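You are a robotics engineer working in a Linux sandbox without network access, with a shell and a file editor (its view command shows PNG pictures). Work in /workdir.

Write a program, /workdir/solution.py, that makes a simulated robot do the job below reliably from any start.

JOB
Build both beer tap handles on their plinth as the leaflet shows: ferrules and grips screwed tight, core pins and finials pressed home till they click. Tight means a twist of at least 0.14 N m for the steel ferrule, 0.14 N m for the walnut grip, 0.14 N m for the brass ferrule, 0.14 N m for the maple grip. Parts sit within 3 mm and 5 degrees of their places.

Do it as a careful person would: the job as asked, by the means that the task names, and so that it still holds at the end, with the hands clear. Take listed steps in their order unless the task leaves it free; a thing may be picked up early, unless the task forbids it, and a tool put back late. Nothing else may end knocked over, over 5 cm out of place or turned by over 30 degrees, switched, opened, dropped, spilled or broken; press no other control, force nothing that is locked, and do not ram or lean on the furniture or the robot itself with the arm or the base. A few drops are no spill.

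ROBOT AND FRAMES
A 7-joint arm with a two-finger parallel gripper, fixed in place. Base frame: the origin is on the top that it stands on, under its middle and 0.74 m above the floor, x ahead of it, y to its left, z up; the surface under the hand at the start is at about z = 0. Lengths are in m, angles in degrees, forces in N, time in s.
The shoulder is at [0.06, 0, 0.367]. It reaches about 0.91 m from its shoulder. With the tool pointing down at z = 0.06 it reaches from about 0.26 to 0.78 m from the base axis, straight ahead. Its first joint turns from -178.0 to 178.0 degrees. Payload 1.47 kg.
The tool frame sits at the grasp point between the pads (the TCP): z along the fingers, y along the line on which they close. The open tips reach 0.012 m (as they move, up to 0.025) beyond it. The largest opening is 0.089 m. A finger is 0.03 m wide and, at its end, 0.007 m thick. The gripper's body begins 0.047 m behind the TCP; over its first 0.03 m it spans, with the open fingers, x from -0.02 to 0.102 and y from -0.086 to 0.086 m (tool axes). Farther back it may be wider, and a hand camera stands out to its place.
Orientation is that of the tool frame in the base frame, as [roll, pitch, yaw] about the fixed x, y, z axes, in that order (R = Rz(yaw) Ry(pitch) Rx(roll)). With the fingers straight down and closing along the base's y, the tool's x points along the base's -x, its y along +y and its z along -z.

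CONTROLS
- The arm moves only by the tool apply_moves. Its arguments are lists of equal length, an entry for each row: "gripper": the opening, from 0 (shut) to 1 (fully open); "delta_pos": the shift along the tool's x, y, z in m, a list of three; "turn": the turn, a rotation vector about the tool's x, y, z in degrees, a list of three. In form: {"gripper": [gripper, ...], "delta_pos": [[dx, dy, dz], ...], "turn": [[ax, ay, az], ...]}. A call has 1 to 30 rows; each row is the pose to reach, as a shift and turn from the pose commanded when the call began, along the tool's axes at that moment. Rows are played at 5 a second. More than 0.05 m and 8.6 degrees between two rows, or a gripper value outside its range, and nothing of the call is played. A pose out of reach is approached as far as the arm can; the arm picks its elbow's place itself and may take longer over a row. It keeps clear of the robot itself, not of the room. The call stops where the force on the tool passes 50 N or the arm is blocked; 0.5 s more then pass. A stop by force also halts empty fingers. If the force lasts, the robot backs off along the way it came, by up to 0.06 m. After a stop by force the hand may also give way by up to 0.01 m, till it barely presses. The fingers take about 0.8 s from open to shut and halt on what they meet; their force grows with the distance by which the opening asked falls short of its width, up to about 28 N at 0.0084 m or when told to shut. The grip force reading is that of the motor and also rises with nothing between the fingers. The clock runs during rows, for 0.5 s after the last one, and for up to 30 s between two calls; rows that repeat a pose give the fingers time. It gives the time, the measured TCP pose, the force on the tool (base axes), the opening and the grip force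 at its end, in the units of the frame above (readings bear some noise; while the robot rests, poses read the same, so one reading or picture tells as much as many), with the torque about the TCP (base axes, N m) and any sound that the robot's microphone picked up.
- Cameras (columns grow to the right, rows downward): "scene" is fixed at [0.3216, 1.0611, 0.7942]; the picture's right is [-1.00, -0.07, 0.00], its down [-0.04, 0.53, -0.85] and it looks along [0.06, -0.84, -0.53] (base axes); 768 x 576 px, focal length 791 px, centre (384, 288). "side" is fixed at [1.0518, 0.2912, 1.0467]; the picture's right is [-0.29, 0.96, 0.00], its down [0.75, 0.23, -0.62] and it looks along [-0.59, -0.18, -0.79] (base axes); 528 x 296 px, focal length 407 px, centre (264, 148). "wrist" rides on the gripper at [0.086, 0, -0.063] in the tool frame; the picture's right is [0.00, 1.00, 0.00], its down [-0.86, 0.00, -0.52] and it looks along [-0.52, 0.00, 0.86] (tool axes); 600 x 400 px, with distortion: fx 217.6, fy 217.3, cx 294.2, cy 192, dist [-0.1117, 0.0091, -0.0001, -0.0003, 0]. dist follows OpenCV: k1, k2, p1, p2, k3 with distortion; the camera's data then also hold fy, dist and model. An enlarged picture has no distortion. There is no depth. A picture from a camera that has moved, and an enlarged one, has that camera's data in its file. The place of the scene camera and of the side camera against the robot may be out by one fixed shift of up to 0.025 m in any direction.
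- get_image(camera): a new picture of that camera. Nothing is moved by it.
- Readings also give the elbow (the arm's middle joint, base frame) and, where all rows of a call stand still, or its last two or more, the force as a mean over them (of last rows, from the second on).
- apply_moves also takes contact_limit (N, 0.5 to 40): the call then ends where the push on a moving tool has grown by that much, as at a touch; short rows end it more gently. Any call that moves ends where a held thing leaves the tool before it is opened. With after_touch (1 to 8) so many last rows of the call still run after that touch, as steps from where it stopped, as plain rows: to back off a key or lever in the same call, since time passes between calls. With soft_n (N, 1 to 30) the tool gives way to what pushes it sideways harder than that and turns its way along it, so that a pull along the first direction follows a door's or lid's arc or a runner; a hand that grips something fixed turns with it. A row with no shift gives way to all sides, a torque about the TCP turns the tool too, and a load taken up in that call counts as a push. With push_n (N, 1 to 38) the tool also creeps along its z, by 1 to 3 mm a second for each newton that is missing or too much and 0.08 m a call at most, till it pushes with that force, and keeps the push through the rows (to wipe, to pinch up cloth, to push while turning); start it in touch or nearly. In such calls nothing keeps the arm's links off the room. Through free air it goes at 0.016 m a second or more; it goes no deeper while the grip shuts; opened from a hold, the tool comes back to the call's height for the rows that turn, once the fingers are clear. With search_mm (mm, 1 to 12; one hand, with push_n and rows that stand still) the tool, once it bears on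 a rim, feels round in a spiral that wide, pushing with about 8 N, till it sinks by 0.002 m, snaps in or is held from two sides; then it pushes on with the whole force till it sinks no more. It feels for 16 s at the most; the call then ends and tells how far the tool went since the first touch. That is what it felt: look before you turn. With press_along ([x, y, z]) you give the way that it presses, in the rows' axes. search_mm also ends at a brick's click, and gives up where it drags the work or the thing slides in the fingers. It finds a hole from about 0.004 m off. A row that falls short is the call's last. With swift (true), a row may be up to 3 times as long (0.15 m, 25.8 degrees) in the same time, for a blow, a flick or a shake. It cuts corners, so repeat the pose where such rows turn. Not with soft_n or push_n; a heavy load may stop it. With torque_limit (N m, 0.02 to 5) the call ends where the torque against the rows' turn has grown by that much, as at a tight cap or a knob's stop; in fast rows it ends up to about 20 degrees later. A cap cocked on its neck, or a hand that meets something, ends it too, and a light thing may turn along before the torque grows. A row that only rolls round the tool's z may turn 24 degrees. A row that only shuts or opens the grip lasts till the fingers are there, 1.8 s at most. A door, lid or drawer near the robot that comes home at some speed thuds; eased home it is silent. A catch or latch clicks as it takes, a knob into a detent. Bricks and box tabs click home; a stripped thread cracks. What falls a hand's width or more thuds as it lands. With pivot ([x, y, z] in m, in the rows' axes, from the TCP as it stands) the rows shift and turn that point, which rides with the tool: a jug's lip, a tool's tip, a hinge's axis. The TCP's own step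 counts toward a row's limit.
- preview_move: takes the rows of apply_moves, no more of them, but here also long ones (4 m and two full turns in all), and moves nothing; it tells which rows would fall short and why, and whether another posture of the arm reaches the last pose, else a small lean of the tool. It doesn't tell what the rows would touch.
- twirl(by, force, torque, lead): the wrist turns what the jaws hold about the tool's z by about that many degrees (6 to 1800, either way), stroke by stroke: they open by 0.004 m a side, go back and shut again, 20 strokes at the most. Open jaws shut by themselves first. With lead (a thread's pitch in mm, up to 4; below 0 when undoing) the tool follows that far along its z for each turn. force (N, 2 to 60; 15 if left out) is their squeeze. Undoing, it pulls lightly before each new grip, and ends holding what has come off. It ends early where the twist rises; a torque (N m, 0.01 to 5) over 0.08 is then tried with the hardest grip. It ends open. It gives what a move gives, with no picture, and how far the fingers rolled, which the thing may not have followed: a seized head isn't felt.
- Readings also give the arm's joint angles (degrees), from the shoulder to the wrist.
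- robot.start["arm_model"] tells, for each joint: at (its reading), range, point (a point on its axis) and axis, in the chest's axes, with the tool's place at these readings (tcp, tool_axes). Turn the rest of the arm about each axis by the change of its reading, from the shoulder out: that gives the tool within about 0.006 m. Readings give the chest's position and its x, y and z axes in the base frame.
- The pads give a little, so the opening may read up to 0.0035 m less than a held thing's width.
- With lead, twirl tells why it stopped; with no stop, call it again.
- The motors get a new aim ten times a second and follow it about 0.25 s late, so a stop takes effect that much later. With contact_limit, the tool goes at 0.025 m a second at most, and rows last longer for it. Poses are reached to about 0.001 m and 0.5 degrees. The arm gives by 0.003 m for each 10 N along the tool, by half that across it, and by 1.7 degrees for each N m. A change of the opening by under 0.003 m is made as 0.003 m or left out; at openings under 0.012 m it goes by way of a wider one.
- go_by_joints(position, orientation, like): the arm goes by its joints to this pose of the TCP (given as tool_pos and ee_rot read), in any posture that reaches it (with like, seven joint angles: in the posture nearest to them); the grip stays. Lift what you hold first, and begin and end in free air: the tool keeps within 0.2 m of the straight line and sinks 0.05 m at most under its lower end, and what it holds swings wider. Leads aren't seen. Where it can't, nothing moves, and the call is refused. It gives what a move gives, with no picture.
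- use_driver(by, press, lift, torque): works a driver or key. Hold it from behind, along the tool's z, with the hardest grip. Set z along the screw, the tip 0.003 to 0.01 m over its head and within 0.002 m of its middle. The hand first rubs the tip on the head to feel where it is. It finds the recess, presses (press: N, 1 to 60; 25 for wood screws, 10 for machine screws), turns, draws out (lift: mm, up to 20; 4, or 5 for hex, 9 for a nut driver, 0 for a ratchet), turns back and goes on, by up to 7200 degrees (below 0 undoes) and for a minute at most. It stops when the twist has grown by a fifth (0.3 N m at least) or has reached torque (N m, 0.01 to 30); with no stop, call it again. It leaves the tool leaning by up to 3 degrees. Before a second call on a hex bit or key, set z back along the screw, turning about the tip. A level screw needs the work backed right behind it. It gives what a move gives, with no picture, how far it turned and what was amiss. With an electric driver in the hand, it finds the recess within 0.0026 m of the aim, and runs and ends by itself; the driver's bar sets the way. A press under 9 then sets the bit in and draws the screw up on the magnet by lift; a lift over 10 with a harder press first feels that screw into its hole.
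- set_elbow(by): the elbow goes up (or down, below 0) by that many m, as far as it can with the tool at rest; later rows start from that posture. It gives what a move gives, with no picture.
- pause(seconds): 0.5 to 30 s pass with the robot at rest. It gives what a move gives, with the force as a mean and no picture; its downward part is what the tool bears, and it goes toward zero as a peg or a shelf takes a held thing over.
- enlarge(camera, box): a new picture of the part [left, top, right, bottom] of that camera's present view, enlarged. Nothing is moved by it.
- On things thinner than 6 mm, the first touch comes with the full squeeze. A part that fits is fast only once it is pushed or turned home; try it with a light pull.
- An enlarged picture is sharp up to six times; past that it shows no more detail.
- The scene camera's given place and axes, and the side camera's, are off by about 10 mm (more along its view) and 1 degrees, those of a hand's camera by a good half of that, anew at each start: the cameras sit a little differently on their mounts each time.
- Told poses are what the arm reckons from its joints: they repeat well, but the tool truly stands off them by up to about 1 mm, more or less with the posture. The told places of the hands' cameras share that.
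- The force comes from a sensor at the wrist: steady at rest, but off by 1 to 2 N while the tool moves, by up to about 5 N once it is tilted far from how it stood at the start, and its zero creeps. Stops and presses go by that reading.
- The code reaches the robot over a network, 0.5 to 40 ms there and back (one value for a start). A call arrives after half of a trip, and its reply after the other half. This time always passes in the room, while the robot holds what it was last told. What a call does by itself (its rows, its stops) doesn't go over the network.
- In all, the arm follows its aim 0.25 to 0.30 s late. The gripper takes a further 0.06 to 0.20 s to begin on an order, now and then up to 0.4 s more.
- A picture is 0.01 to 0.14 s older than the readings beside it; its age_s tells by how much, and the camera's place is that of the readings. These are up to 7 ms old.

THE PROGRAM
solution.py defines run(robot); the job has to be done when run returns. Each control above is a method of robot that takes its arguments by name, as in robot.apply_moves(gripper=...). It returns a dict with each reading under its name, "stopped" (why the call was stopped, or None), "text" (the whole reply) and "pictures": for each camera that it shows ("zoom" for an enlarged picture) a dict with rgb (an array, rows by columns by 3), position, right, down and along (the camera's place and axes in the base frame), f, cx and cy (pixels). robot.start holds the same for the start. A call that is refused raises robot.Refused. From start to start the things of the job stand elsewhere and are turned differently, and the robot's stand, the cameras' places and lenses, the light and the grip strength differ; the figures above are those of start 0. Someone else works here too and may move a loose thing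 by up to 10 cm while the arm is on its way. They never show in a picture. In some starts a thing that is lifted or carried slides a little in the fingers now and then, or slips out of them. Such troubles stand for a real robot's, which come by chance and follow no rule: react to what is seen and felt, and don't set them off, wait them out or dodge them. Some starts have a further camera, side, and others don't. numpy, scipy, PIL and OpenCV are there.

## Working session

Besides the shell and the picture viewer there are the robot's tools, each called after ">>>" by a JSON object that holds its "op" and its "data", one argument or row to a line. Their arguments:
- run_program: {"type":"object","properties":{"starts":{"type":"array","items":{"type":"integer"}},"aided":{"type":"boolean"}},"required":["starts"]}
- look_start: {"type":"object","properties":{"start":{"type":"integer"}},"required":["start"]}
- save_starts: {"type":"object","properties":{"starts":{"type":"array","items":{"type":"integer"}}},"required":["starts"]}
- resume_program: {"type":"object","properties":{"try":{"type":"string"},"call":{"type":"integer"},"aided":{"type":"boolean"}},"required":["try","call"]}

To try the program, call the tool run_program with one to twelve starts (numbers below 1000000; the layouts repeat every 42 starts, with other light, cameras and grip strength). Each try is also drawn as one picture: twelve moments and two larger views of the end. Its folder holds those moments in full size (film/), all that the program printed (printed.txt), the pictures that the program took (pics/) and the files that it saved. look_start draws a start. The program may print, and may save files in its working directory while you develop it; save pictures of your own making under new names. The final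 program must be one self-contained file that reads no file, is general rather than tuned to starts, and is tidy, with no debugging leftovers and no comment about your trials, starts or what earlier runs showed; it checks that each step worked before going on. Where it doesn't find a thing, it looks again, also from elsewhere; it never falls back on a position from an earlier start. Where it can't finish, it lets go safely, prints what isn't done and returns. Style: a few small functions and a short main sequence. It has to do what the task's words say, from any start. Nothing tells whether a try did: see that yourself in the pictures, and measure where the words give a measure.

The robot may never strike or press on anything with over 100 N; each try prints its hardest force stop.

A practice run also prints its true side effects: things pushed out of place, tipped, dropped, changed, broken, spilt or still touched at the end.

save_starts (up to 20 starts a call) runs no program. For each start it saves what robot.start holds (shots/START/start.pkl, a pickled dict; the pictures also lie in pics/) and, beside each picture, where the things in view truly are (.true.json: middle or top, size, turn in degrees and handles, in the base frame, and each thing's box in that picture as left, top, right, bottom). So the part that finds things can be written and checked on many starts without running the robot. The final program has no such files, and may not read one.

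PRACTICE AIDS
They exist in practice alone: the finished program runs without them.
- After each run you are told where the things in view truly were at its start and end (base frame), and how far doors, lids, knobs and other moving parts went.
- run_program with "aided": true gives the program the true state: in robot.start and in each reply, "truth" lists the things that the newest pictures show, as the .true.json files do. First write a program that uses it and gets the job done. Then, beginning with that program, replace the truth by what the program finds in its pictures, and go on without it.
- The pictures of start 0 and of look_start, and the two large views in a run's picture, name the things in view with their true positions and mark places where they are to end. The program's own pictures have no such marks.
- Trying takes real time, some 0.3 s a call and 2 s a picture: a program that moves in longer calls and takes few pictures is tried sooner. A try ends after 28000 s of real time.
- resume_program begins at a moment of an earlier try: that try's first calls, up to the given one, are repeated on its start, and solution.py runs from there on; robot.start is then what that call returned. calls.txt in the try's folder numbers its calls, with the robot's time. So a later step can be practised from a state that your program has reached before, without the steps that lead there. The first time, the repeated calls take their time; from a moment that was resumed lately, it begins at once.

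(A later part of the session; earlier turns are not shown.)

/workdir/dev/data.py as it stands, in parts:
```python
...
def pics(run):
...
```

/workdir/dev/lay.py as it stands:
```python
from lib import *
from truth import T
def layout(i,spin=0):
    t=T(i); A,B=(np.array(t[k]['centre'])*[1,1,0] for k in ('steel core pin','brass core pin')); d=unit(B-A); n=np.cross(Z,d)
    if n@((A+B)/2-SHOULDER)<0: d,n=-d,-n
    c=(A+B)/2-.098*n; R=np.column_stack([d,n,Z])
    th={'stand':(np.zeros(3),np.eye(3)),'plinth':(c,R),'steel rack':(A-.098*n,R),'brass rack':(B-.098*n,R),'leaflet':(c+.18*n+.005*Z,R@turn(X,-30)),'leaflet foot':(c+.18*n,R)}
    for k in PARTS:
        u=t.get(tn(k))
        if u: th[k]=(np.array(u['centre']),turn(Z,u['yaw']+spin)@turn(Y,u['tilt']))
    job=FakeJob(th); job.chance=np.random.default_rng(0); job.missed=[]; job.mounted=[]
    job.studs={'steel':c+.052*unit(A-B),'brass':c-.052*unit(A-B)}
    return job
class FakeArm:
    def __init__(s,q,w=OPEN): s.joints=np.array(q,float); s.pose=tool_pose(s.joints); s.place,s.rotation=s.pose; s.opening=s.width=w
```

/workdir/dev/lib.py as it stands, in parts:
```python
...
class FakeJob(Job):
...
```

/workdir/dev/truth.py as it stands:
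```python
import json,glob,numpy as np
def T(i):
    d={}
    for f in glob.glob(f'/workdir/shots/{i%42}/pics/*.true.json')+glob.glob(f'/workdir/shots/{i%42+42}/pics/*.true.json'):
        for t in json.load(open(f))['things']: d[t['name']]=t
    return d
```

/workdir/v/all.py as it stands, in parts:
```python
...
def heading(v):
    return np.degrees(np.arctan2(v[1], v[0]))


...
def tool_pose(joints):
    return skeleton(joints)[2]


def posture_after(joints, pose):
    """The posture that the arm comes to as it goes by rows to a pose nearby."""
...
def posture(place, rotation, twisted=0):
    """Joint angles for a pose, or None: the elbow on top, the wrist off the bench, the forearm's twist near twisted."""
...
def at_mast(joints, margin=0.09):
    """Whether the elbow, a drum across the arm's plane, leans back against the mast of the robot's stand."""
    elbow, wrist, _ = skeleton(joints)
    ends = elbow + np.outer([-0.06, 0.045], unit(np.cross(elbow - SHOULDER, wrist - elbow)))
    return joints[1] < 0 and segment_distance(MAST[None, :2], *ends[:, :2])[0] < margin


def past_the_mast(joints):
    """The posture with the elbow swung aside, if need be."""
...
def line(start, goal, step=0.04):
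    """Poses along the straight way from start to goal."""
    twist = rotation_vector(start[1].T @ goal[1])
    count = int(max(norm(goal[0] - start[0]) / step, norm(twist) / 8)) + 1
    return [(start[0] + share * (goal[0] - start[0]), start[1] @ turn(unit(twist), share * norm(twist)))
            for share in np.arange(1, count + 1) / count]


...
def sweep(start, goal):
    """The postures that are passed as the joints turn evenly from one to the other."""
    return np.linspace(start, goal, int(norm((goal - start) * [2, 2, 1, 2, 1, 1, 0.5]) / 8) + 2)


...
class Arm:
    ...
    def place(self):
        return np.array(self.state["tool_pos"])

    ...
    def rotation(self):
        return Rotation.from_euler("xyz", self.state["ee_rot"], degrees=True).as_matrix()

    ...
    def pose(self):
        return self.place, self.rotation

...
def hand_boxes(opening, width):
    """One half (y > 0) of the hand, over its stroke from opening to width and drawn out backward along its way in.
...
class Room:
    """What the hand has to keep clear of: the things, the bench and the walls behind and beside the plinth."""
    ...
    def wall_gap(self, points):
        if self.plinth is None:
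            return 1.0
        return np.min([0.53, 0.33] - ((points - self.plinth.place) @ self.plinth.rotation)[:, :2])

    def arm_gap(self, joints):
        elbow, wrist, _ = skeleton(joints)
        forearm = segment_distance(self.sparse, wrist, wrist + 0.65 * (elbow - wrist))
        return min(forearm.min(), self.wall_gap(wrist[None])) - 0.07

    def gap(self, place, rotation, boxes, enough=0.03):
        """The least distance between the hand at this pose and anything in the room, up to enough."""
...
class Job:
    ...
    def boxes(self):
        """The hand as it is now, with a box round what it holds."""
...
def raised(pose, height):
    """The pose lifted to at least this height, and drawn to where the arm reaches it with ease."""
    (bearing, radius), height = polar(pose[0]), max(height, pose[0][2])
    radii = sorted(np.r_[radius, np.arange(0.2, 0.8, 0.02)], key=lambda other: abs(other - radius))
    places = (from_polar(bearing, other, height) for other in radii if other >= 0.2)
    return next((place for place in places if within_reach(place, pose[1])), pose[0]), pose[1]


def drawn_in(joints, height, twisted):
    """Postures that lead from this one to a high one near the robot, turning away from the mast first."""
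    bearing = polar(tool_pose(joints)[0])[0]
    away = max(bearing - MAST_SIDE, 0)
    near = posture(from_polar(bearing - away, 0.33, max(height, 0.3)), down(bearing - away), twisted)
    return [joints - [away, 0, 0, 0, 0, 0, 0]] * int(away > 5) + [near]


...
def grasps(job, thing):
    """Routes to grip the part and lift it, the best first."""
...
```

```bash
cd /workdir && cat dev/trace.py dev/lib.py dev/mk.py dev/rs.py; cat src/b_shape.py
```

```text
# ---- dev only: log calls and pictures
import pickle, time, os, sys, traceback
_LOG=open('log.txt','w'); _EV=open('events.txt','w'); _TRUTH={}; _N=[0]; _T0=time.process_time(); _JOB=[None]; _CLK=[0]
_TN={'steel pin':'steel core pin','brass pin':'brass core pin','barrel':'wooden barrel','hop cone':'wooden hop cone'}
np.set_printoptions(precision=4,suppress=True,linewidth=200)
def say(*a): print(*a,file=_LOG,flush=True)
def ev(*a): say('##',*a); print(_N[0],*a,file=_EV,flush=True)
def _stack():
    f,o=sys._getframe(2),[]
    while f:
        if f.f_code.co_name in _NAMES: o.append(f.f_code.co_name)
        f=f.f_back
    return o
_NAMES={'find_plinth','calibrate','survey_views','inspect','still_there','look_in_hand','seen_on_handle','close_on','take','set_down','seat','screw','press','let_go','regrip','look','turned_ball','final_check','drag','touch_off','make_room','straighten'}
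class Spy:
    def __init__(s,r): s.r=r; s.start=r.start; s.Refused=r.Refused; s.note(r.start); s.last=r.start
    def note(s,r):
        for t in r.get('truth') or []: _TRUTH[t['name']]=t
    def __getattr__(s,c):
        def f(**k):
            _N[0]+=1; st=_stack(); tag='/'.join(x for x in st[::-1] if x!='look' or c!='enlarge')
            try: r=getattr(s.r,c)(**k)
            except s.Refused as e: (say if c=='go_by_joints' else ev)(_N[0],tag,c,'REFUSED',np.round(k.get('like',[])).astype(int).tolist(),str(e)[:150]); raise
            s.note(r)
            extra=[l for l in r['text'].split('\n') if l.split(':')[0] not in("joints allow a turn about the tool's z of",'stops so far','mean force','clock','tool_pos','ee_rot','force','ft_torque','grip_width','grasp_force','joint angles','elbow','chest position','chest axes') and not l.startswith('truth')]
            extra=' ; '.join(extra).replace('the force on the tool changed by as much as was asked','contact').split('; the commanded')[0][:300]
            if c=='enlarge':
                j=_JOB[0]; pic=r['pictures']['zoom']
                rec=dict(tag=tag,n=_N[0],pic=dict(pic,rgb=cv2.imencode('.png',pic['rgb'])[1]),state={a:b for a,b in s.last.items() if a in('tool_pos','ee_rot','grip_width')},truth=r.get('truth'),mount=j.arm.mount.copy(),things={n:(t.place,t.rotation) for n,t in j.things.items()},held=j.held and (j.held.name,j.held.place,j.held.rotation),mounted=list(j.mounted),grey=j.grey,studs=j.studs)
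                with open('pics.pkl','ab') as fh: pickle.dump(rec,fh)
                say(_N[0],'enlarge',tag)
            elif c=='preview_move':
                if r.get('would fall short'): say(_N[0],tag,'PREVIEW',r['would fall short'][:200])
            else:
                s.last=r; _CLK[0]=r['clock']
                say(_N[0],tag,c.replace('apply_moves','mv%d'%len(k.get('gripper',[]))),{a:b for a,b in k.items() if a not in('gripper','delta_pos','turn','press_along','position','like','orientation')} or '',np.round(k['like']).astype(int).tolist() if 'like' in k else '','t',r['clock'],r['tool_pos'],r['ee_rot'],'F',r['force'],'Tz',r['ft_torque'][2],'q',np.round(r['joint angles']).astype(int).tolist(),'w',r['grip_width'],'|',extra)
                if 'passed its limit' in extra or 'blocked' in extra or 'thud' in extra or 'crack' in extra or 'left' in extra or 'leant' in extra or 'search_mm' in k or ('short' in extra and 'look' not in st): ev('  !',tag,c,'search' if 'search_mm' in k else '',extra[:170])
            return r
        return f
def _err(t):
    u=_TRUTH.get(_TN.get(t.name,t.name))
    return f"{t.name} at {np.round(t.place*1000,1)} tilt {angle(t.axis,Z):.0f} sc {t.score:.2f} m {getattr(t,'merit',0):.2f}"+(f" err {np.round((t.place-u['centre'])*1000,1)} tt {u['tilt']}" if u else '')
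def _wrap(name,show):
    g=globals()
    if name not in g: return
    f=g[name]
    def w(*a,**k):
        try: r=f(*a,**k)
        except Trouble as e: ev('TROUBLE in',name,e); raise
        s=show(r,*a,**k)
        if s: ev(s)
        return r
    g[name]=w
def _route(r,job,*a):
    if isinstance(r.choice,bool):
        p,R=r.poses[1]; return f'DRAG route on_top {r.choice} cost {r.cost:.1f} way {heading(r.poses[2][0]-p):.0f} tilt {np.degrees(np.arcsin(R[2,0])):.0f} side {np.degrees(np.arcsin(R[2,1])):.0f}'
    if isinstance(r.choice,Hold):
        h=r.choice; p,R=r.poses[1]
        return f'grasp {h.held.name} cost {r.cost:.1f} fits {int(h.fits)} pitch {pitch_of(h.held):.0f} w {h.width*1000:.0f}+{(h.opening-h.width)*1000:.0f} tilt {np.degrees(np.arcsin(R[2,0])):.0f} side {np.degrees(np.arcsin(R[2,1])):.0f} roll {lean_and_roll(p,R)[1]:.0f} in hand {np.round(h.held.place*1000)}'
_wrap('inspect',lambda r,job,n,spot:f'inspect {n}: '+_err(r))
_wrap('enter',_route)
_wrap('still_there',lambda r,job,t:None if r else 'NOT still there '+t.name)
_wrap('close_on',lambda r,job,p,h:None)
_wrap('take_stock',lambda r,job,*a:f'stock taken t={_CLK[0]} missing {[n for n in PARTS if n not in job.things]}')
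_wrap('tell_studs',lambda r,job,v:f'studs {job.studs} mount {job.arm.mount}')
_wrap('set_down',lambda r,job:f'set down {job.left_at and list(job.left_at.values())[-1]} tool {job.arm.state["ee_rot"]}')
_wrap('seat',lambda r,job,p:f'seated {p.name} foot {foot_of(job.arm,job.held)*1000:.1f}')
_wrap('turned_ball',lambda r,job,b:f'ball axis {np.round(r.axis,2)} heading {heading(r.axis):.0f} '+_err(r)+f" yaw {_TRUTH.get(r.name,{}).get('yaw')}")
_wrap('screw',lambda r,job,p:f'screwed z {job.arm.place[2]*1000:.1f}')
_wrap('push_down',lambda r,job,p,h:f'pushed foot {foot_of(job.arm,h)*1000:.1f} clicks {job.arm.clicks}'+('' if job.arm.clicks else ' NOT'))
_wrap('press',lambda *a:None)
_wrap('touch_off',lambda r,job,p,y:f'TOUCH OFF (NOT on) {p.name} held now {np.round(job.held.place*1000,1)}')
_wrap('make_room',lambda r,job:f'room made t={_CLK[0]}')
def _pin(r,job,name):
    u=_TRUTH.get(_TN.get(name,name))
    if 'pin' in name and u and u['tilt']>45:
        ax=job.arm.rotation@job.held.axis; return f"MODE lying pin: planned top heading {heading(ax):.0f}"
_wrap('take',_pin)
_wrap('drag',lambda r,job,t:f'DRAGGED NOT graspable {_err(t)} to {job.left_at[t.name]}')
_wrap('seen_on_handle',lambda r,job,p,lean:'NOT seen on handle' if r is None else f'on handle off {np.round((r.place-on_axis(job,p,p.home))*1000,1)} '+_err(r))
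_wrap('straighten',lambda r,job,p:f'MODE straightened {p.name} off {np.round((job.things[p.name].place-on_axis(job,p,p.home))*1000,1)}')
_wrap('mount',lambda r,job,p:f'DONE {p.name} t={_CLK[0]}')
_Job=Job
def Job(robot): _JOB[0]=_Job(robot); return _JOB[0]
_run=run
def run(robot):
    _mode=_MODES.get(str(robot.start['tool_pos']))
    if _mode: ev('MODE',_mode); exec('_'+_mode)
    try: (_resume if _RESUME else _run)(Spy(robot))
    except Exception: ev('CRASH',traceback.format_exc()); print('CRASH')
    import resource; ev('END mem',resource.getrusage(0).ru_maxrss//1000,'cpu',round(time.process_time()-_T0),'t',_CLK[0])

_MODES={}#MODES
def _ball():
    def m(job,part):
        if part.name!='steel finial': return
        rng=np.random.default_rng(1)
        for k in range(14):
            try:
                fits=take(job,part.name)
                sd=setting_down
                if fits:
                    t=rng.choice([35,50,65,65]); globals()['setting_down']=lambda h,w:(0,t,0.019); ev('tilting',t)
                try: set_down(job)
                finally: globals()['setting_down']=sd
            except Trouble as e: free_hand(job,part)
    globals()['mount']=m
def _drop(*names):
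    eh=enter_handle; left=list(names)
    def e(job,part,held,feet):
        if job.held is not None and part.name in left:
            left.remove(part.name); a=job.arm; rng=np.random.default_rng(len(left)+_N[0])
            go_to(job,[raised((a.place+rng.uniform(.1,.7)*(job.studs[part.handle]-a.place)*[1,1,0],a.rotation),.17 if part.shape is not PIN else .23)])
            ev('DROPPING',part.name,a.place); a.grip(a.width+.01); a.grip(0); raise Trouble('dropped on purpose')
        return eh(job,part,held,feet)
    globals()['enter_handle']=e
def _hem():
    "build the lower part, then drop the upper parts beside the plinth"
    eh=enter_handle; left=['white collar','blue collar','steel finial','brass finial']
    def e(job,part,held,feet):
        if job.held is not None and part.name in left:
            left.remove(part.name); a=job.arm; rng=np.random.default_rng(len(left)+_N[0]); pl=job.things['plinth']
            P=pl.at(np.array([rng.uniform(-.08,.08),rng.choice([-1,1])*rng.uniform(.05,.065),0]))
            for z in (.1,.13,.16,.19,.22):
                pose=(P+z*Z,down(polar(P)[0]+rng.choice([-90,90])))
                if job.room().gap(*pose,job.boxes())>.012 and go_to(job,[pose]): break
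            ev('DROPPING',part.name,a.place); a.grip(a.width+.006); a.grip(0); raise Trouble('dropped on purpose')
        return eh(job,part,held,feet)
    globals()['enter_handle']=e
def _top():
    pd=push_down
    def p(job,part,held):
        if job.held is None: pd(job,part,held)
    globals()['push_down']=p
def _drags():
    def m(job,part):
        a=job.arm
        if 0:
            for tgt in ([20,28,0,149,-72,-49,3],[-20,20,0,130,10,60,-20]):
                q=np.array([-2,-9,-46,154,132,-40,124.]); a.move(*raised(a.pose,.3))
                for w in (np.array([-70,-20,0,150,0,50,0.]),q): ev('MODE swing in',a.swing(tool_pose(w),w),a.joints)
                w=np.array(tgt,float); w[1]-=25; ev('MODE swing out',tool_pose(w)[0],a.swing(tool_pose(w),w),a.joints)
        if 'pin' in part.name: return
        try:
            t=find(job,part.name); drag(job,t); u=find(job,part.name); ev('DRAG result',part.name,np.round((u.place-t.place)*1000),'tilt',round(angle(u.axis,Z)),'axis',np.round(t.axis,2))
        except Trouble as e: ev('TROUBLE',e)
    globals()['mount']=m

_RESUME=None#RESUME
def _resume(robot):
    robot.start=dict(robot.start,pictures=robot.r.get_image(camera='wrist')['pictures']); l=min(pickle.loads(_RESUME).values(),key=lambda l:norm(np.subtract(l['state']['tool_pos'],robot.start['tool_pos']))); job=Job(robot); job.arm.mount[:]=l['mount']
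    sh={'stand':STAND,'plinth':PLINTH,'steel rack':RACK,'brass rack':RACK,'leaflet':LEAFLET,'leaflet foot':LEAFLET_FOOT}
    job.things={n:Thing(n,sh[n] if n in sh else PARTS[n].shape,*v) for n,v in l['things'].items()}; job.grey,job.studs,job.mounted=l['grey'],l['studs'],l['mounted']
    todo=[p for p in PARTS.values() if p.name not in job.mounted]
    if l['things'].get(todo[0].name) is not None and l['things'][todo[0].name][0][2]>.04 and 'pin' not in todo[0].name: job.mounted.append(todo.pop(0).name)
    if l.get('code'): exec(l['code'],globals(),{'job':job})
    try:
        for p in todo[:l['count']]: mount(job,p)
    except Trouble as e: print('Stopped',e)
import sys,glob,os; sys.path[:0]=['/workdir','/workdir/dev']
exec(compile(''.join(open(f).read() for f in sorted(glob.glob('/workdir/src/[a-z]_*.py'))),'/workdir/v/all.py','exec'))
open('/workdir/v/all.py','w').write(''.join(open(f).read() for f in sorted(glob.glob('/workdir/src/[a-z]_*.py'))))
from data import load,pics
from mont import mont
import pickle,time
np.set_printoptions(precision=4,suppress=True,linewidth=200)
def mkviews(L,mount,tags):
    V=[]
    for l in L:
        if l['tag'] in tags and 'dist' not in l['pic']:
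            v=View(l['pic'],mount); v.rgb=l['pic']['rgb']; v.l=l; V.append(v)
    return V
def draw(v,things,slip=np.zeros(2),s=2,crop=None,txt=''):
    im=cv2.resize(v.rgb[...,::-1],None,fx=s,fy=s,interpolation=cv2.INTER_CUBIC)
    for t in things:
        p,n,sil=v.outline(t.shape,t.rotation,t.place)
        for (x,y),q in zip((v.project(p)+slip*v.f+.5)*s-.5,sil):
            if abs(x)<1e4 and abs(y)<1e4: cv2.circle(im,(int(x*8),int(y*8)),8 if s>1.2 else 4,(0,255,0) if q else (255,0,255),-1,cv2.LINE_AA,3)
    if crop:
        c=(v.project(things[0].place)+.5)*s; h=crop/v.pixel_size(things[0].place)*s
        im=cv2.warpAffine(im,np.array([[200/h,0,200-c[0]*200/h],[0,200/h,200-c[1]*200/h]]),(400,400))
    cv2.putText(im,txt,(4,16),0,.55,(0,255,255),1,cv2.LINE_AA)
    return im
RUNS=['013_start5','015_start15','015_start27']+[f'016_start{i}' for i in (0,1,6,7,13,21,28,29)]
def state(run): return pickle.load(open(f'/workdir/runs/{run}/state.pkl','rb'))
SH={'steel ferrule':FERRULE,'brass ferrule':FERRULE,'walnut grip':GRIP,'maple grip':GRIP,'steel core pin':PIN,'brass core pin':PIN,'red collar':WIDE_COLLAR,'black collar':WIDE_COLLAR,'white collar':SLIM_COLLAR,'blue collar':SLIM_COLLAR,'wooden barrel':BARREL,'wooden hop cone':HOP_CONE,'steel finial':BALL,'brass finial':ACORN}

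TN={'steel pin':'steel core pin','brass pin':'brass core pin','barrel':'wooden barrel','hop cone':'wooden hop cone'}
tn=lambda n:TN.get(n,n)
class FakeJob(Job):
    def __init__(s,things):
        s.held=None; s.grey=np.zeros(3); s.built=[]
        sh={'stand':STAND,'plinth':PLINTH,'steel rack':RACK,'brass rack':RACK,'leaflet':LEAFLET,'leaflet foot':LEAFLET_FOOT}
        s.things={n:Thing(n,sh[n] if n in sh else PARTS[n].shape,*v) for n,v in things.items()}
import sys,glob,pickle,ast
modes={str(pickle.load(open(f'/workdir/shots/{a.split("=")[0]}/start.pkl','rb'))['tool_pos']):a.split('=',1)[1] for a in sys.argv[1:]}
s=''.join(open(f).read() for f in sorted(glob.glob('/workdir/src/[a-z]_*.py')))+open('/workdir/dev/trace.py').read().replace('{}#MODES',repr(modes))
ast.parse(s); open('/workdir/solution.py','w').write(s); print(len(s.split('\n')),modes)
"python3 dev/rs.py RUN:CALL:COUNT ... : solution.py for resume_program at an enlarge call"
import sys,glob,pickle,ast
D={}
for a in sys.argv[1:]:
    run,n,count=a.split(':')
    with open(f'/workdir/runs/{run}/pics.pkl','rb') as f:
        while (l:=pickle.load(f))['n']<int(n): pass
    print(l['n'],l['tag'],l['mounted'][-1:],l['state']); l.pop('pic'); l.pop('truth'); l['count']=int(count); l['code']=__import__('os').environ.get('CODE'); D[str(l['state']['tool_pos'])]=l
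s=''.join(open(f).read() for f in sorted(glob.glob('/workdir/src/[a-z]_*.py')))+open('/workdir/dev/trace.py').read().replace('None#RESUME',repr(pickle.dumps(D)))
ast.parse(s); open('/workdir/solution.py','w').write(s)

class Shape:
    """Boxes (low corner, high corner) and turned profiles (origin, [(radius, height), ...]), given in mm."""

    def __init__(self, boxes=(), lathes=(), step=1.5):
        self.boxes = [np.array(box) * MM for box in boxes]
        self.lathes = [(np.array(origin) * MM, np.array(profile) * MM) for origin, profile in lathes]
        self.step = step * MM
        edges = [edge for box in self.boxes for edge in self.box_edges(*box)]
        edges += [ring for lathe in self.lathes for ring in self.rings(*lathe)]
        self.point, self.tangent, self.face_a, self.face_b = np.concatenate(edges, axis=1)
        self.sharp = angle(self.face_a, self.face_b) > 28
        self.walls = np.array([wall for lathe in self.lathes for wall in self.wall_samples(*lathe)]).reshape(-1, 6)

    def box_edges(self, low, high):
        for along, side_a, side_b in itertools.product(range(3), (0, 1), (0, 1)):
            a, b = (along + 1) % 3, (along + 2) % 3
            places = np.arange(low[along] + self.step / 2, high[along], self.step)
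            edge = np.zeros((4, len(places), 3))
            edge[0, :, along], edge[0, :, a], edge[0, :, b] = places, (low, high)[side_a][a], (low, high)[side_b][b]
            edge[1, :, along], edge[2, :, a], edge[3, :, b] = 1, 2 * side_a - 1, 2 * side_b - 1
            yield edge

    def rings(self, origin, profile):
        faces = unit(np.diff(profile, axis=0))[:, ::-1] * [1, -1]
        for (radius, height), below, above in zip(profile[1:-1], faces, faces[1:]):
            out = level(np.linspace(0, 360, max(12, int(2 * np.pi * radius / self.step)), endpoint=False))
            yield np.array([origin + radius * out + height * Z, np.cross(Z, out),
                            below[0] * out + below[1] * Z, above[0] * out + above[1] * Z])

    def wall_samples(self, origin, profile):
        for start, end in zip(profile, profile[1:]):
            outward, upward = unit(end - start)[::-1] * [1, -1]
            count = max(1, round(norm(end - start) / self.step))
            for share in (np.arange(count) + 0.5) / count if outward > 0.1 else ():
                radius, height = start + share * (end - start)
                yield *(origin + height * Z), radius, outward, upward

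    def inside(self, points):
        """Which points lie in the solid; holes count as filled."""
        found = np.zeros(points.shape[:-1], bool)
        for low, high in self.boxes:
            found |= np.all((points > low) & (points < high), axis=-1)
        for origin, profile in self.lathes:
            rim = profile[profile[:, 1].argmin():len(profile) - profile[::-1, 1].argmax()]
            local = points - origin
            found |= np.hypot(local[..., 0], local[..., 1]) < np.interp(local[..., 2], *rim.T[::-1], left=0, right=0)
        return found

    def outline(self, eye):
        """Points, tangents and (on the silhouette only) outward normals of the edges seen from eye."""
        sight = eye - self.point
        sees_a, sees_b = np.sum(sight * self.face_a, 1) > 0, np.sum(sight * self.face_b, 1) > 0
        rim = sees_a != sees_b
        keep = rim | (sees_a & self.sharp)
        parts = [(self.point[keep], self.tangent[keep], ((self.face_a + self.face_b) * rim[:, None])[keep])]
        centre, (radius, outward, upward) = self.walls[:, :3], self.walls[:, 3:].T
        sight = eye - centre
        cosine = (radius * outward - upward * sight[:, 2]) / (outward * norm(sight[:, :2], axis=1) + 1e-9)
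        ok = abs(cosine) < 1
        for side in (-1, 1):
            bearing = np.arctan2(sight[ok, 1], sight[ok, 0]) + side * np.arccos(cosine[ok])
            out = np.column_stack([np.cos(bearing), np.sin(bearing), 0 * bearing])
            parts.append((centre[ok] + radius[ok, None] * out, outward[ok, None] * Z - upward[ok, None] * out,
                          outward[ok, None] * out + upward[ok, None] * Z))
        point, tangent, normal = (np.concatenate(column) for column in zip(*parts))
        ray = point + unit(eye - point) * (np.array([2.5, 5, 8, 13, 20, 30]) * MM)[:, None, None] + normal * 0.3 * MM
        seen = ~self.inside(ray).any(0)
        return point[seen], tangent[seen], normal[seen]

    def rest(self, rotation):
        """How high the origin is over the top that the shape rests on."""
        return -np.min(rotation[..., 2, :] @ self.point.T, axis=-1)

    def surface(self):
        """Points all over the solid, for keeping clear of it."""
        clouds = [grid(*(np.linspace(a, b, int((b - a) / (2 * self.step)) + 2) for a, b in zip(low, high)))
                  for low, high in self.boxes]
        clouds = [c[(c == c.max(0)).any(1) | (c == c.min(0))[:, :2].any(1)] for c in clouds]
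        clouds += [wall[:3] + wall[3] * level(np.linspace(0, 360, int(3 * wall[3] / self.step) + 2))
                   for wall in self.walls[::2]]
        return np.concatenate(clouds + [self.point[::2]])


def turned(*profile, waist, lean):
    """A turned part about its middle; the profile runs from the axis at the foot round to the axis at the top.

    It is gripped at the height waist, and rocks back onto its foot when let go at up to lean degrees.
    """
    radii, heights = np.transpose(profile)
    length = heights.min() + heights.max()
    shape = Shape(lathes=[((0, 0, -length / 2), profile)])
    shape.length, shape.radius = length * MM, radii.max() * MM
    shape.waist, shape.lean = (waist - length / 2) * MM, lean
    shape.two_faced = np.array_equal(radii, radii[::-1])
    return shape


def bored(*wall, **handling):
    foot, top = wall[0][1], wall[-1][1]
    return turned((5.7, foot + 3), (5.7, foot), *wall, (5.7, top), (5.7, top - 3), **handling)
```

```bash
cd /workdir && cat > v/d1.py <<'E'
import sys; sys.path.insert(0,'dev')
from lay import *
L=pics('039_start86'); l=[l for l in L if l['n']<=279][-1]
job=FakeJob(l['things']); job.missed=[]
job.things.pop('walnut grip',None)
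job.arm=FakeArm([109,30,-2,134,-83,65,163],.0491)
print(job.arm.pose)
room=job.room(); boxes=job.boxes()
for n,t in job.things.items(): print(n,t.place, round(heading(t.rotation[:,0])))
for h in np.arange(.08,.46,.03):
    first=raised(job.arm.pose,h); start=posture_after(job.arm.joints,first)
    print(round(h,2),first[0],np.round(start),round(room.gap(*first,boxes),4),round(room.arm_gap(start),4),at_mast(start),at_mast(start,.085))
    bt=drawn_in(start,h,0); print('   ',[np.round(b) for b in bt])
    ps=np.concatenate([sweep(*leg) for leg in itertools.pairwise([start]+[past_the_mast(b) for b in bt])])
    print('   ',np.round([min(room.gap(*tool_pose(j),boxes),room.arm_gap(j)) for j in ps],3))
E
python3 v/d1.py
```

```text
(array([0.1311, 0.4266, 0.1172]), array([[ 0.4043,  0.3028,  0.8631],
       [ 0.1178, -0.953 ,  0.2792],
       [ 0.907 , -0.0112, -0.4209]]))
stand [0. 0. 0.] 0
plinth [0.3068 0.2796 0.    ] -90
steel rack [0.3362 0.5091 0.    ] -93
brass rack [0.2753 0.0674 0.    ] -88
leaflet [0.4864 0.2889 0.0065] -89
leaflet foot [0.4864 0.2889 0.    ] -89
steel pin [0.4336 0.5024 0.0615] 0
brass pin [0.3734 0.0708 0.061 ] 0
red collar [0.0324 0.4641 0.0063] 0
blue collar [0.3845 0.1341 0.0196] 0
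hop cone [0.3679 0.3524 0.0214] 0
barrel [0.1819 0.2782 0.0207] 0
brass finial [0.1899 0.3338 0.015 ] 0
maple grip [0.4557 0.0178 0.016 ] -56
black collar [ 0.398  -0.0758  0.0059] 0
white collar [0.0356 0.3685 0.0054] 0
steel finial [0.4736 0.5545 0.0154] 0
steel ferrule [0.3069 0.3318 0.043 ] 0
brass ferrule [0.3078 0.2281 0.0432] 0
0.08 [0.1311 0.4266 0.1172] [109.  30.  -2. 134. -83.  65. 163.] 0.03 -0.003 False False
    [array([ 80., -26.,   0., 146.,  -0.,  60.,   0.])]
    [-0.003 -0.001  0.002  0.005  0.008  0.013  0.017  0.022  0.027  0.03   0.03   0.03   0.03   0.03   0.03   0.03   0.03   0.03   0.03   0.03   0.03   0.03   0.03 ]
0.11 [0.1311 0.4266 0.1172] [109.  30.  -2. 134. -83.  65. 163.] 0.03 -0.003 False False
    [array([ 80., -26.,   0., 146.,  -0.,  60.,   0.])]
    [-0.003 -0.001  0.002  0.005  0.008  0.013  0.017  0.022  0.027  0.03   0.03   0.03   0.03   0.03   0.03   0.03   0.03   0.03   0.03   0.03   0.03   0.03   0.03 ]
0.14 [0.1311 0.4266 0.14  ] [109.  26.  -2. 136. -82.  66. 160.] 0.03 -0.0081 False False
    [array([ 80., -26.,   0., 146.,  -0.,  60.,   0.])]
    [-0.008 -0.005 -0.001  0.004  0.009  0.014  0.019  0.024  0.028  0.03   0.03   0.03   0.03   0.03   0.03   0.03   0.03   0.03   0.03   0.03   0.03   0.03 ]
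0.17 [0.1311 0.4266 0.17  ] [109.  20.  -2. 137. -80.  66. 156.] 0.03 -0.0115 False False
    [array([ 80., -26.,   0., 146.,  -0.,  60.,   0.])]
    [-0.012 -0.006 -0.001  0.005  0.01   0.015  0.02   0.025  0.03   0.03   0.03   0.03   0.03   0.03   0.03   0.03   0.03   0.03   0.03   0.03   0.03 ]
0.2 [0.1311 0.4266 0.2   ] [109.  15.  -2. 139. -79.  67. 152.] 0.03 -0.0116 False False
    [array([ 80., -26.,   0., 146.,  -0.,  60.,   0.])]
    [-0.012 -0.006 -0.     0.005  0.011  0.016  0.022  0.027  0.03   0.03   0.03   0.03   0.03   0.03   0.03   0.03   0.03   0.03   0.03   0.03 ]
0.23 [0.1311 0.4266 0.23  ] [109.  10.  -1. 140. -77.  68. 148.] 0.03 -0.0118 False False
    [array([ 80., -26.,   0., 146.,  -0.,  60.,   0.])]
    [-0.012 -0.006  0.     0.006  0.012  0.017  0.023  0.029  0.03   0.03   0.03   0.03   0.03   0.03   0.03   0.03   0.03   0.03   0.03 ]
0.26 [0.1311 0.4266 0.26  ] [109.   5.  -1. 140. -75.  70. 143.] 0.03 -0.0124 False False
    [array([ 80., -26.,   0., 146.,  -0.,  60.,   0.])]
    [-0.012 -0.006  0.     0.006  0.013  0.019  0.025  0.03   0.03   0.03   0.03   0.03   0.03   0.03   0.03   0.03   0.03   0.03 ]
0.29 [0.1311 0.4266 0.29  ] [110.   0.  -1. 140. -73.  71. 138.] 0.03 -0.0132 False False
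    [array([ 80., -26.,   0., 146.,  -0.,  60.,   0.])]
    [-0.013 -0.007 -0.001  0.006  0.012  0.018  0.024  0.03   0.03   0.03   0.03   0.03   0.03   0.03   0.03   0.03   0.03   0.03 ]
0.32 [0.1311 0.4266 0.32  ] [110.  -4.  -1. 139. -72.  73. 134.] 0.03 -0.0141 False False
    [array([ 80., -27.,   0., 144.,  -0.,  63.,   0.])]
    [-0.014 -0.007 -0.001  0.006  0.013  0.019  0.026  0.03   0.03   0.03   0.03   0.03   0.03   0.03   0.03   0.03   0.03 ]
0.35 [0.1311 0.4266 0.35  ] [110.  -7.  -2. 138. -70.  75. 129.] 0.03 -0.0151 False False
    [array([ 80., -28.,   0., 140.,  -0.,  69.,   0.])]
    [-0.015 -0.008 -0.002  0.005  0.012  0.019  0.025  0.03   0.03   0.03   0.03   0.03   0.03   0.03   0.03   0.03   0.03 ]
0.38 [0.1311 0.4266 0.38  ] [111. -10.  -2. 137. -69.  77. 125.] 0.03 -0.0165 False False
    [array([ 80., -29.,   0., 135.,  -0.,  74.,   0.])]
    [-0.016 -0.009 -0.002  0.006  0.013  0.02   0.027  0.03   0.03   0.03   0.03   0.03   0.03   0.03   0.03   0.03 ]
0.41 [0.1311 0.4266 0.41  ] [111. -13.  -2. 135. -68.  79. 121.] 0.03 -0.0179 False False
    [array([ 80., -29.,   0., 131.,  -0.,  79.,   0.])]
    [-0.018 -0.01  -0.003  0.005  0.012  0.019  0.026  0.03   0.03   0.03   0.03   0.03   0.03   0.03   0.03   0.03 ]
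0.44 [0.1311 0.4266 0.44  ] [112. -15.  -2. 132. -67.  81. 117.] 0.03 -0.0192 False False
    [array([ 80., -29.,   0., 125.,  -0.,  83.,   0.])]
    [-0.019 -0.011 -0.004  0.004  0.011  0.018  0.025  0.03   0.03   0.03   0.03   0.03   0.03   0.03   0.03   0.03 ]
```

```bash
cd /workdir && grep -n "" runs/039_start88/log.txt | awk -F: '{split($2,a," "); if ((a[1]+0>=520 && a[1]+0<=560) || ($2 ~ /^##/ && $1>560 && $1<640)) print}' | cut -c1-330
```

```text
561:## inspect walnut grip: walnut grip at [342.3 292.6  31.8] tilt 0 sc 0.84 m 0.79 err [0.3 0.6 0.8] tt 0
564:## grasp walnut grip cost 0.2 fits 1 pitch 0 w 34+16 tilt 0 side 0 roll 2 in hand [ 0.  0. 30.]
575:## seated walnut grip foot 54.3
578:520 regrip go_by_joints  [-9, -10, 0, 158, 0, 32, 0] t 1228.0 [0.3816, -0.0529, 0.1701] [-179.8, 0.1, -9.5] F [0.4, -0.2, -0.1] Tz -0.01 q [-8, -10, -2, 158, 0, 32, 0] w 0.0488 | 
579:522 regrip mv1   t 1228.8 [0.3812, -0.0518, 0.1597] [179.7, 0.0, -9.0] F [0.1, 0.0, 0.1] Tz 0.0 q [-8, -8, -2, 158, -1, 30, 1] w 0.0488 | 
580:523 regrip/close_on mv1   t 1229.6 [0.3812, -0.052, 0.1596] [179.7, 0.0, -9.0] F [0.3, -0.2, 0.0] Tz 0.0 q [-8, -8, -2, 158, -1, 30, 1] w 0.0488 | 
581:524 regrip/close_on mv16 {'contact_limit': 4}  t 1233.4 [0.3813, -0.0531, 0.1147] [-179.8, 0.1, -9.5] F [0.5, -0.1, 0.3] Tz 0.0 q [-8, 2, -2, 158, 1, 20, -1] w 0.0488 | 
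582:525 regrip/close_on mv1   t 1235.2 [0.3813, -0.0528, 0.1148] [-179.8, 0.1, -9.5] F [0.3, 0.1, 0.4] Tz -0.01 q [-8, 2, -2, 158, 1, 20, 0] w 0.0329 | 
583:526 screw twirl {'by': 1800, 'force': 15, 'torque': 0.22, 'lead': 1.5}  t 1299.6 [0.3816, -0.0525, 0.1106] [-178.8, 0.3, -159.4] F [0.2, 0.2, 0.1] Tz 0.0 q [2, 3, -11, 159, -1, 17, 152] w 0.0488 | fingers rolled: 1050.0 ; strokes: 7
584:527 screw twirl {'by': 1800, 'force': 15, 'torque': 0.22, 'lead': 1.5}  t 1344.9 [0.3815, -0.0523, 0.1087] [179.3, -1.0, -10.2] F [0.5, -0.1, 0.2] Tz 0.0 q [-6, 3, -3, 159, -2, 17, 3] w 0.0488 | fingers rolled: 385.0 ; strokes: 5 ; stopped: the twist at the wrist rose to the torque asked for
585:## screwed z 108.7
586:528 let_go mv1   t 1346.5 [0.3815, -0.0523, 0.1087] [179.3, -1.0, -10.2] F [0.4, -0.2, -0.1] Tz 0.0 q [-6, 3, -3, 159, -2, 17, 3] w 0.0649 | 
587:529 let_go mv4   t 1348.0 [0.3808, -0.0525, 0.1691] [179.2, -1.0, -10.3] F [0.4, 0.2, -0.6] Tz 0.0 q [-6, -10, -3, 159, -3, 31, 3] w 0.0649 | 
588:530 seen_on_handle/look go_by_joints  [-20, -40, 0, 161, 0, 60, 0] t 1349.5 [0.3033, -0.0878, 0.267] [-179.8, 0.5, -19.6] F [0.6, 0.3, 0.0] Tz -0.01 q [-19, -40, -1, 161, 0, 59, 0] w 0.0649 | 
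589:531 enlarge seen_on_handle
590:532 seen_on_handle/look go_by_joints  [23, -40, 0, 161, 0, 59, 0] t 1351.2 [0.2984, 0.101, 0.2671] [179.7, 0.6, 22.9] F [0.4, 0.4, -0.1] Tz 0.0 q [22, -40, 1, 161, 0, 60, 0] w 0.0649 | 
591:533 enlarge seen_on_handle
592:534 seen_on_handle/look go_by_joints  [1, -7, 0, 133, 0, 59, 0] t 1353.7 [0.4545, 0.0065, 0.2742] [-180.0, 5.0, 1.0] F [0.5, 0.3, 0.3] Tz 0.0 q [2, -7, 0, 133, 0, 59, 0] w 0.0649 | 
593:535 enlarge seen_on_handle
594:## on handle off [0.2 0.  0. ] walnut grip at [381.6 -52.6  79. ] tilt 0 sc 0.85 m 0.71 err [0.6 0.4 0. ] tt 0
595:## DONE walnut grip t=1353.7
596:536 take go_by_joints  [-85, 18, 0, 134, -8, 50, 24] t 1357.3 [0.1724, -0.3492, 0.1384] [171.0, 16.6, -85.9] F [1.1, 0.9, 0.4] Tz 0.05 q [-67, 14, -3, 133, -4, 52, 18] w 0.0649 | stopped: the force on the tool passed its limit at 50 N (the readings are from after the stop)
597:##   ! take go_by_joints  stopped: the force on the tool passed its limit at 50 N (the readings are from after the stop)
598:## TROUBLE in enter the arm met something
599:537 take/drag mv1   t 1359.7 [0.1745, -0.3493, 0.1396] [170.9, 16.4, -85.7] F [1.0, 0.9, 0.7] Tz 0.05 q [-67, 13, -3, 133, -5, 52, 18] w 0.0 | 
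600:538 take/drag mv1   t 1361.3 [0.1745, -0.3497, 0.1699] [170.9, 16.3, -85.7] F [1.2, 0.8, 0.9] Tz 0.06 q [-66, 9, -3, 132, -5, 57, 18] w 0.0 | 
601:539 take/drag go_by_joints  [-78, -4, 0, 149, -7, 54, -14] t 1362.7 [0.0978, -0.282, 0.1702] [179.9, 19.9, -58.9] F [0.8, 0.7, 0.6] Tz 0.05 q [-71, -4, -7, 149, -9, 54, -13] w 0.0 | 
602:541 take/drag mv3   t 1364.0 [0.0988, -0.2819, 0.0848] [179.9, 20.1, -58.9] F [1.1, 0.7, 0.5] Tz 0.06 q [-70, 12, -8, 150, -8, 38, -12] w 0.0 | 
603:## DRAG route on_top False cost -7.4 way -140 tilt -20 side 0
604:542 take/drag mv20 {'contact_limit': 3}  t 1368.6 [0.0988, -0.2816, 0.0444] [179.9, 20.0, -58.9] F [1.0, 0.7, 0.6] Tz 0.06 q [-70, 20, -8, 149, -8, 30, -12] w 0.0 | 
605:543 take/drag mv2 {'contact_limit': 3}  t 1369.9 [0.0975, -0.2816, 0.0423] [179.9, 20.0, -58.9] F [1.1, 0.9, 1.0] Tz 0.07 q [-70, 21, -8, 149, -8, 30, -12] w 0.0 | stopped in row 2: contact
606:544 take/drag mv20 {'contact_limit': 15}  t 1374.5 [0.0667, -0.3076, 0.0419] [179.9, 20.0, -58.9] F [1.1, 1.1, 0.4] Tz 0.07 q [-73, 23, -10, 145, -8, 31, -17] w 0.0 | 
607:545 take/drag mv6 {'contact_limit': 15}  t 1376.3 [0.0581, -0.3149, 0.0418] [179.9, 20.1, -58.9] F [1.2, 0.9, 0.4] Tz 0.06 q [-74, 24, -11, 143, -8, 31, -18] w 0.0 | 
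608:546 take/drag mv5   t 1377.9 [0.0576, -0.3151, 0.082] [-179.9, 20.3, -58.8] F [1.1, 0.7, 0.5] Tz 0.06 q [-74, 16, -12, 144, -9, 38, -19] w 0.0 | 
609:## DRAGGED NOT graspable maple grip at [  66.1 -316.4   15. ] tilt 86 sc 0.79 m 0.78 err [18.1 20.6  0. ] tt 85 to [array([ 0.0342, -0.3431,  0.015 ]), array([ 0.0541, -0.3264,  0.015 ])]
610:547 take/inspect/look go_by_joints  [-89, -43, 0, 155, 0, 69, 0] t 1380.0 [0.0653, -0.2581, 0.3173] [180.0, 0.3, -88.7] F [0.5, -0.3, -0.4] Tz -0.01 q [-89, -44, 0, 155, 0, 69, 0] w 0.0 | 
611:548 enlarge take/inspect
612:549 take/inspect/look go_by_joints  [-83, -9, 0, 126, 0, 68, 0] t 1381.6 [0.1083, -0.4001, 0.3245] [-180.0, 5.0, -83.2] F [0.6, 0.1, 0.3] Tz 0.0 q [-84, -8, 1, 126, 0, 68, 0] w 0.0 | 
613:550 enlarge take/inspect
614:551 take/inspect/look go_by_joints  [-72, -25, 0, 142, 0, 64, 0] t 1382.8 [0.1664, -0.318, 0.3186] [179.9, 1.2, -71.4] F [0.5, 0.1, -0.2] Tz -0.01 q [-70, -25, -2, 142, -1, 64, 1] w 0.0 | 
615:552 enlarge take/inspect
616:## inspect maple grip: maple grip at [  48.5 -337.2   15.2] tilt 86 sc 0.81 m 0.79 err [ 0.5 -0.2  0.2] tt 85
617:553 take go_by_joints  [-81, 26, 0, 128, -17, 50, -16] t 1386.5 [0.0773, -0.3738, 0.0796] [-179.9, 25.7, -51.4] F [1.4, 1.0, 0.4] Tz 0.1 q [-81, 26, 0, 128, -16, 50, -17] w 0.0 | 
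618:555 take mv1   t 1388.0 [0.0775, -0.3731, 0.074] [-180.0, 25.6, -51.4] F [1.4, 1.3, 0.3] Tz 0.11 q [-81, 27, 0, 128, -16, 49, -17] w 0.0499 | 
619:## grasp maple grip cost 2.1 fits 0 pitch 60 w 34+16 tilt -26 side 0 roll 38 in hand [-16.   0.  28.]
620:556 enlarge take/still_there
621:557 take/close_on mv1   t 1388.9 [0.0775, -0.3731, 0.074] [-180.0, 25.6, -51.4] F [1.5, 1.3, 0.4] Tz 0.11 q [-81, 27, 0, 128, -16, 49, -17] w 0.0499 | 
622:558 take/close_on mv16 {'contact_limit': 4}  t 1392.7 [0.065, -0.3576, 0.0331] [-180.0, 25.7, -51.4] F [1.2, 1.1, 0.7] Tz 0.1 q [-81, 32, -2, 130, -18, 42, -16] w 0.0499 | 
623:559 take/close_on mv1   t 1394.5 [0.0651, -0.3576, 0.0333] [-180.0, 25.6, -51.4] F [1.4, 1.0, 0.8] Tz 0.1 q [-81, 32, -2, 130, -18, 42, -16] w 0.0329 | 
624:560 take mv5   t 1396.0 [0.0786, -0.3742, 0.1044] [179.9, 26.2, -51.4] F [1.4, 1.0, -0.2] Tz 0.1 q [-80, 23, -1, 127, -15, 54, -18] w 0.0329 | 
631:## set down [array([0.3225, 0.2703, 0.025 ])] tool [179.9, -60.2, -14.1]
638:## inspect maple grip: maple grip at [323.4 269.2  31.6] tilt 0 sc 0.83 m 0.83 err [0.4 1.2 0.6] tt 0
```

```bash
cd /workdir && cat > v/d2.py <<'E'
import sys; sys.path.insert(0,'dev')
from lay import *
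L=pics('039_start88'); l=[l for l in L if l['n']<=535][-1]
job=FakeJob(l['things']); job.missed=[]
job.arm=FakeArm([2,-7,0,133,0,59,0],.0649)
job.arm.opening=.05
for n,t in job.things.items(): print(n,t.place, round(heading(t.rotation[:,0])))
print([ (t['name'],t['centre']) for t in l['truth']])
room=job.room(); boxes=job.boxes()
for j in sweep(job.arm.joints,np.array([-85,18,0,134,-8,50,24.])):
    p,R=tool_pose(j)
    g={n:Room([t]).gap(p,R,boxes,.1) for n,t in job.things.items() if n!='plinth'}
    g2={n:Room([t]).gap(p,R,hand_boxes(.0649,.0649),.1) for n,t in job.things.items() if n!='plinth'}
    n=min(g,key=g.get)
    print(np.round(j),p,n,round(g[n],4),round(g2[n],4),round(room.wall_gap(p[None]),3))
print(tool_pose(np.array([-67,14,-3,133,-4,52,18.]))[0])
E
python3 v/d2.py; ls runs/039_start88; cat runs/039_start88/printed.txt | tail -20
```

```text
stand [0. 0. 0.] 0
plinth [ 0.3446 -0.0894  0.    ] -135
steel rack [0.5012 0.074  0.    ] -135
brass rack [ 0.1579 -0.2625  0.    ] -147
leaflet [ 0.4761 -0.195   0.0065] -137
leaflet foot [ 0.4761 -0.195   0.    ] -137
steel pin [0.57   0.0045 0.062 ] 0
brass pin [ 0.2113 -0.3443  0.061 ] 0
red collar [0.4194 0.1076 0.0184] 0
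blue collar [ 0.4653 -0.1023  0.0055] 0
hop cone [ 0.2677 -0.0251  0.0209] 0
barrel [ 0.34   -0.2191  0.0209] 0
brass finial [ 0.0794 -0.2086  0.0281] 0
maple grip [ 0.0661 -0.3164  0.015 ] -101
black collar [ 0.1488 -0.3869  0.0162] -2
white collar [0.3442 0.0495 0.0052] 0
steel finial [0.6181 0.1079 0.0154] 0
steel ferrule [ 0.382  -0.0525  0.0427] 0
brass ferrule [ 0.3083 -0.1264  0.0424] 0
walnut grip [ 0.3814 -0.0526  0.084 ] 0
[('red collar', [0.419, 0.107, 0.019]), ('white collar', [0.344, 0.049, 0.006]), ('wooden barrel', [0.339, -0.219, 0.021]), ('black collar', [0.148, -0.387, 0.017]), ('blue collar', [0.465, -0.103, 0.006]), ('wooden hop cone', [0.267, -0.026, 0.021]), ('steel ferrule', [0.381, -0.053, 0.043]), ('walnut grip', [0.381, -0.053, 0.079]), ('steel core pin', [0.569, 0.003, 0.063]), ('steel finial', [0.617, 0.107, 0.015]), ('brass ferrule', [0.308, -0.127, 0.043]), ('maple grip', [0.066, -0.316, 0.015]), ('brass core pin', [0.211, -0.344, 0.063]), ('brass finial', [0.079, -0.208, 0.028]), ('barrel handle rack', [0.5, 0.073, 0.02]), ('tap handle leaflet', [0.542, -0.266, 0.133])]
[  2.  -7.   0. 133.   0.  59.   0.] [0.453  0.0137 0.2731] stand 0.1 0.1 0.326
[ -2.  -6.   0. 133.  -0.  59.   1.] [ 0.4526 -0.0133  0.2657] stand 0.1 0.1 0.307
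[ -6.  -5.   0. 133.  -1.  58.   2.] [ 0.4502 -0.0401  0.2584] stand 0.1 0.1 0.29
[ -9.  -4.   0. 133.  -1.  58.   3.] [ 0.4459 -0.0666  0.251 ] stand 0.1 0.1 0.274
[-13.  -3.   0. 133.  -1.  57.   4.] [ 0.4396 -0.0927  0.2436] stand 0.1 0.1 0.26
[-17.  -2.   0. 133.  -2.  57.   5.] [ 0.4314 -0.1182  0.2362] stand 0.1 0.1 0.248
[-21.  -0.   0. 133.  -2.  57.   6.] [ 0.4215 -0.143   0.2288] leaflet 0.0909 0.0909 0.238
[-24.   1.   0. 133.  -2.  56.   7.] [ 0.4097 -0.1668  0.2215] leaflet 0.0776 0.0776 0.229
[-28.   2.   0. 133.  -3.  56.   8.] [ 0.3963 -0.1897  0.2141] leaflet 0.0668 0.0668 0.223
[-32.   3.   0. 133.  -3.  55.   9.] [ 0.3813 -0.2114  0.2068] leaflet 0.0579 0.0579 0.218
[-36.   4.   0. 133.  -3.  55.  10.] [ 0.3648 -0.2319  0.1995] leaflet 0.0516 0.0516 0.215
[-40.   5.   0. 133.  -4.  55.  11.] [ 0.3469 -0.251   0.1921] leaflet 0.0438 0.0438 0.214
[-43.   6.   0. 134.  -4.  54.  13.] [ 0.3277 -0.2687  0.1849] leaflet 0.038 0.038 0.215
[-47.   7.   0. 134.  -5.  54.  14.] [ 0.3074 -0.2848  0.1776] leaflet 0.0348 0.0348 0.218
[-51.   8.   0. 134.  -5.  54.  15.] [ 0.286  -0.2993  0.1704] leaflet 0.0333 0.0333 0.223
[-55.   9.   0. 134.  -5.  53.  16.] [ 0.2638 -0.3121  0.1632] brass pin 0.0383 0.0383 0.23
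[-59.  10.   0. 134.  -6.  53.  17.] [ 0.2408 -0.3232  0.156 ] brass pin 0.024 0.028 0.238
[-62.  11.   0. 134.  -6.  52.  18.] [ 0.2172 -0.3325  0.1488] brass pin 0.0227 0.0303 0.248
[-66.  13.   0. 134.  -6.  52.  19.] [ 0.1931 -0.3399  0.1417] brass pin 0.0021 0.0075 0.246
[-70.  14.   0. 134.  -7.  52.  20.] [ 0.1687 -0.3455  0.1346] brass pin 0.0045 0.0017 0.225
[-74.  15.   0. 134.  -7.  51.  21.] [ 0.1442 -0.3492  0.1276] brass pin 0.0205 0.0181 0.205
[-77.  16.   0. 134.  -7.  51.  22.] [ 0.1196 -0.3511  0.1206] brass pin 0.0335 0.0277 0.186
[-81.  17.   0. 134.  -8.  50.  23.] [ 0.0952 -0.3511  0.1137] brass pin 0.0456 0.0393 0.169
[-85.  18.   0. 134.  -8.  50.  24.] [ 0.071  -0.3493  0.1068] maple grip 0.0506 0.0554 0.153
[ 0.173  -0.3476  0.1359]
calls.txt
events.txt
film
film.png
log.txt
pics
pics.pkl
printed.txt
solution.py
brass ferrule: the fingers did not get it; trying again
brass ferrule: the fingers did not get it; trying again
brass ferrule: it slipped; trying again
steel finial: it slipped; trying again
Both tap handles are built.
```

```bash
cd /workdir && cat >> v/d2.py <<'E'
print()
job.things['walnut grip'].place[2]=.079
th=job.things['maple grip']
for r in itertools.islice(grasps(job,th),1):
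    poses=r.poses; print(r.cost,poses[0][0],r.choice[1:])
    twisted = posture(*min(poses, key=lambda pose: pose[0][2]))[4]
    for height in np.arange(0.08, 0.46, 0.03):
        first,last=raised(job.arm.pose,height),raised(poses[0],height)
        goal=posture(*last,twisted); start=posture_after(job.arm.joints,first)
        ps=sweep(start,goal)
        print(round(height,2),last[0],np.round(goal),round(room.gap(*last,boxes),4),round(room.arm_gap(goal),4),round(min(room.gap(*tool_pose(j),boxes) for j in ps),4),round(min(room.arm_gap(j) for j in ps),4),round(min(room.gap(*p,boxes) for p in line(last,poses[0])),4),any(at_mast(j,.085) for j in ps))
E
python3 v/d2.py | tail -15
```

```text
3.1132912292586092 [ 0.0728 -0.3542  0.0794] (np.float64(0.05), np.float64(0.034), np.False_)
0.08 [ 0.0728 -0.3542  0.08  ] [-85.  22.   0. 134.  -8.  45.  24.] 0.0062 0.0843 0.0 0.0843 0.0062 False
0.11 [ 0.0728 -0.3542  0.11  ] [-85.  18.   0. 134.  -8.  50.  24.] 0.0062 0.0843 0.0056 0.0843 0.0062 False
0.14 [ 0.0728 -0.3542  0.14  ] [-85.  13.   0. 134.  -8.  54.  24.] 0.0062 0.0843 0.0055 0.0843 0.0062 False
0.17 [ 0.0728 -0.3542  0.17  ] [-84.   9.   0. 133.  -6.  59.  22.] 0.0062 0.0865 0.0069 0.0865 0.0062 False
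0.2 [ 0.0728 -0.3542  0.2   ] [-84.   5.   0. 131.  -6.  64.  22.] 0.0062 0.0865 0.0063 0.0865 0.0062 False
0.23 [ 0.0728 -0.3542  0.23  ] [-84.   2.   0. 130.  -6.  69.  22.] 0.0062 0.0865 0.0055 0.0865 0.0062 False
0.26 [ 0.0728 -0.3542  0.26  ] [-84.  -0.   0. 127.  -6.  74.  22.] 0.0062 0.0865 0.0047 0.0865 0.0062 False
0.29 [ 0.0728 -0.3542  0.29  ] [-84.  -3.   0. 125.  -6.  79.  20.] 0.0062 0.0887 0.0073 0.0887 0.0062 False
0.32 [ 0.0728 -0.3542  0.32  ] [-84.  -4.   0. 121.  -6.  84.  20.] 0.0062 0.0887 0.0065 0.0887 0.0062 False
0.35 [ 0.0728 -0.3542  0.35  ] [-84.  -6.   0. 118.  -6.  89.  20.] 0.0062 0.0887 0.0057 0.0887 0.0062 False
0.38 [ 0.0728 -0.3542  0.38  ] [-84.  -6.   0. 113.  -6.  94.  20.] 0.0062 0.0887 0.0049 0.0887 0.0062 False
0.41 [ 0.0728 -0.3542  0.41  ] [-84.  -6.   0. 109.  -6.  99.  18.] 0.0062 0.0908 0.0082 0.0908 0.0062 False
0.44 [ 0.0728 -0.3542  0.44  ] [-84.  -6.   0. 104.  -6. 103.  18.] 0.0062 0.0908 0.0073 0.0908 0.0062 False
```

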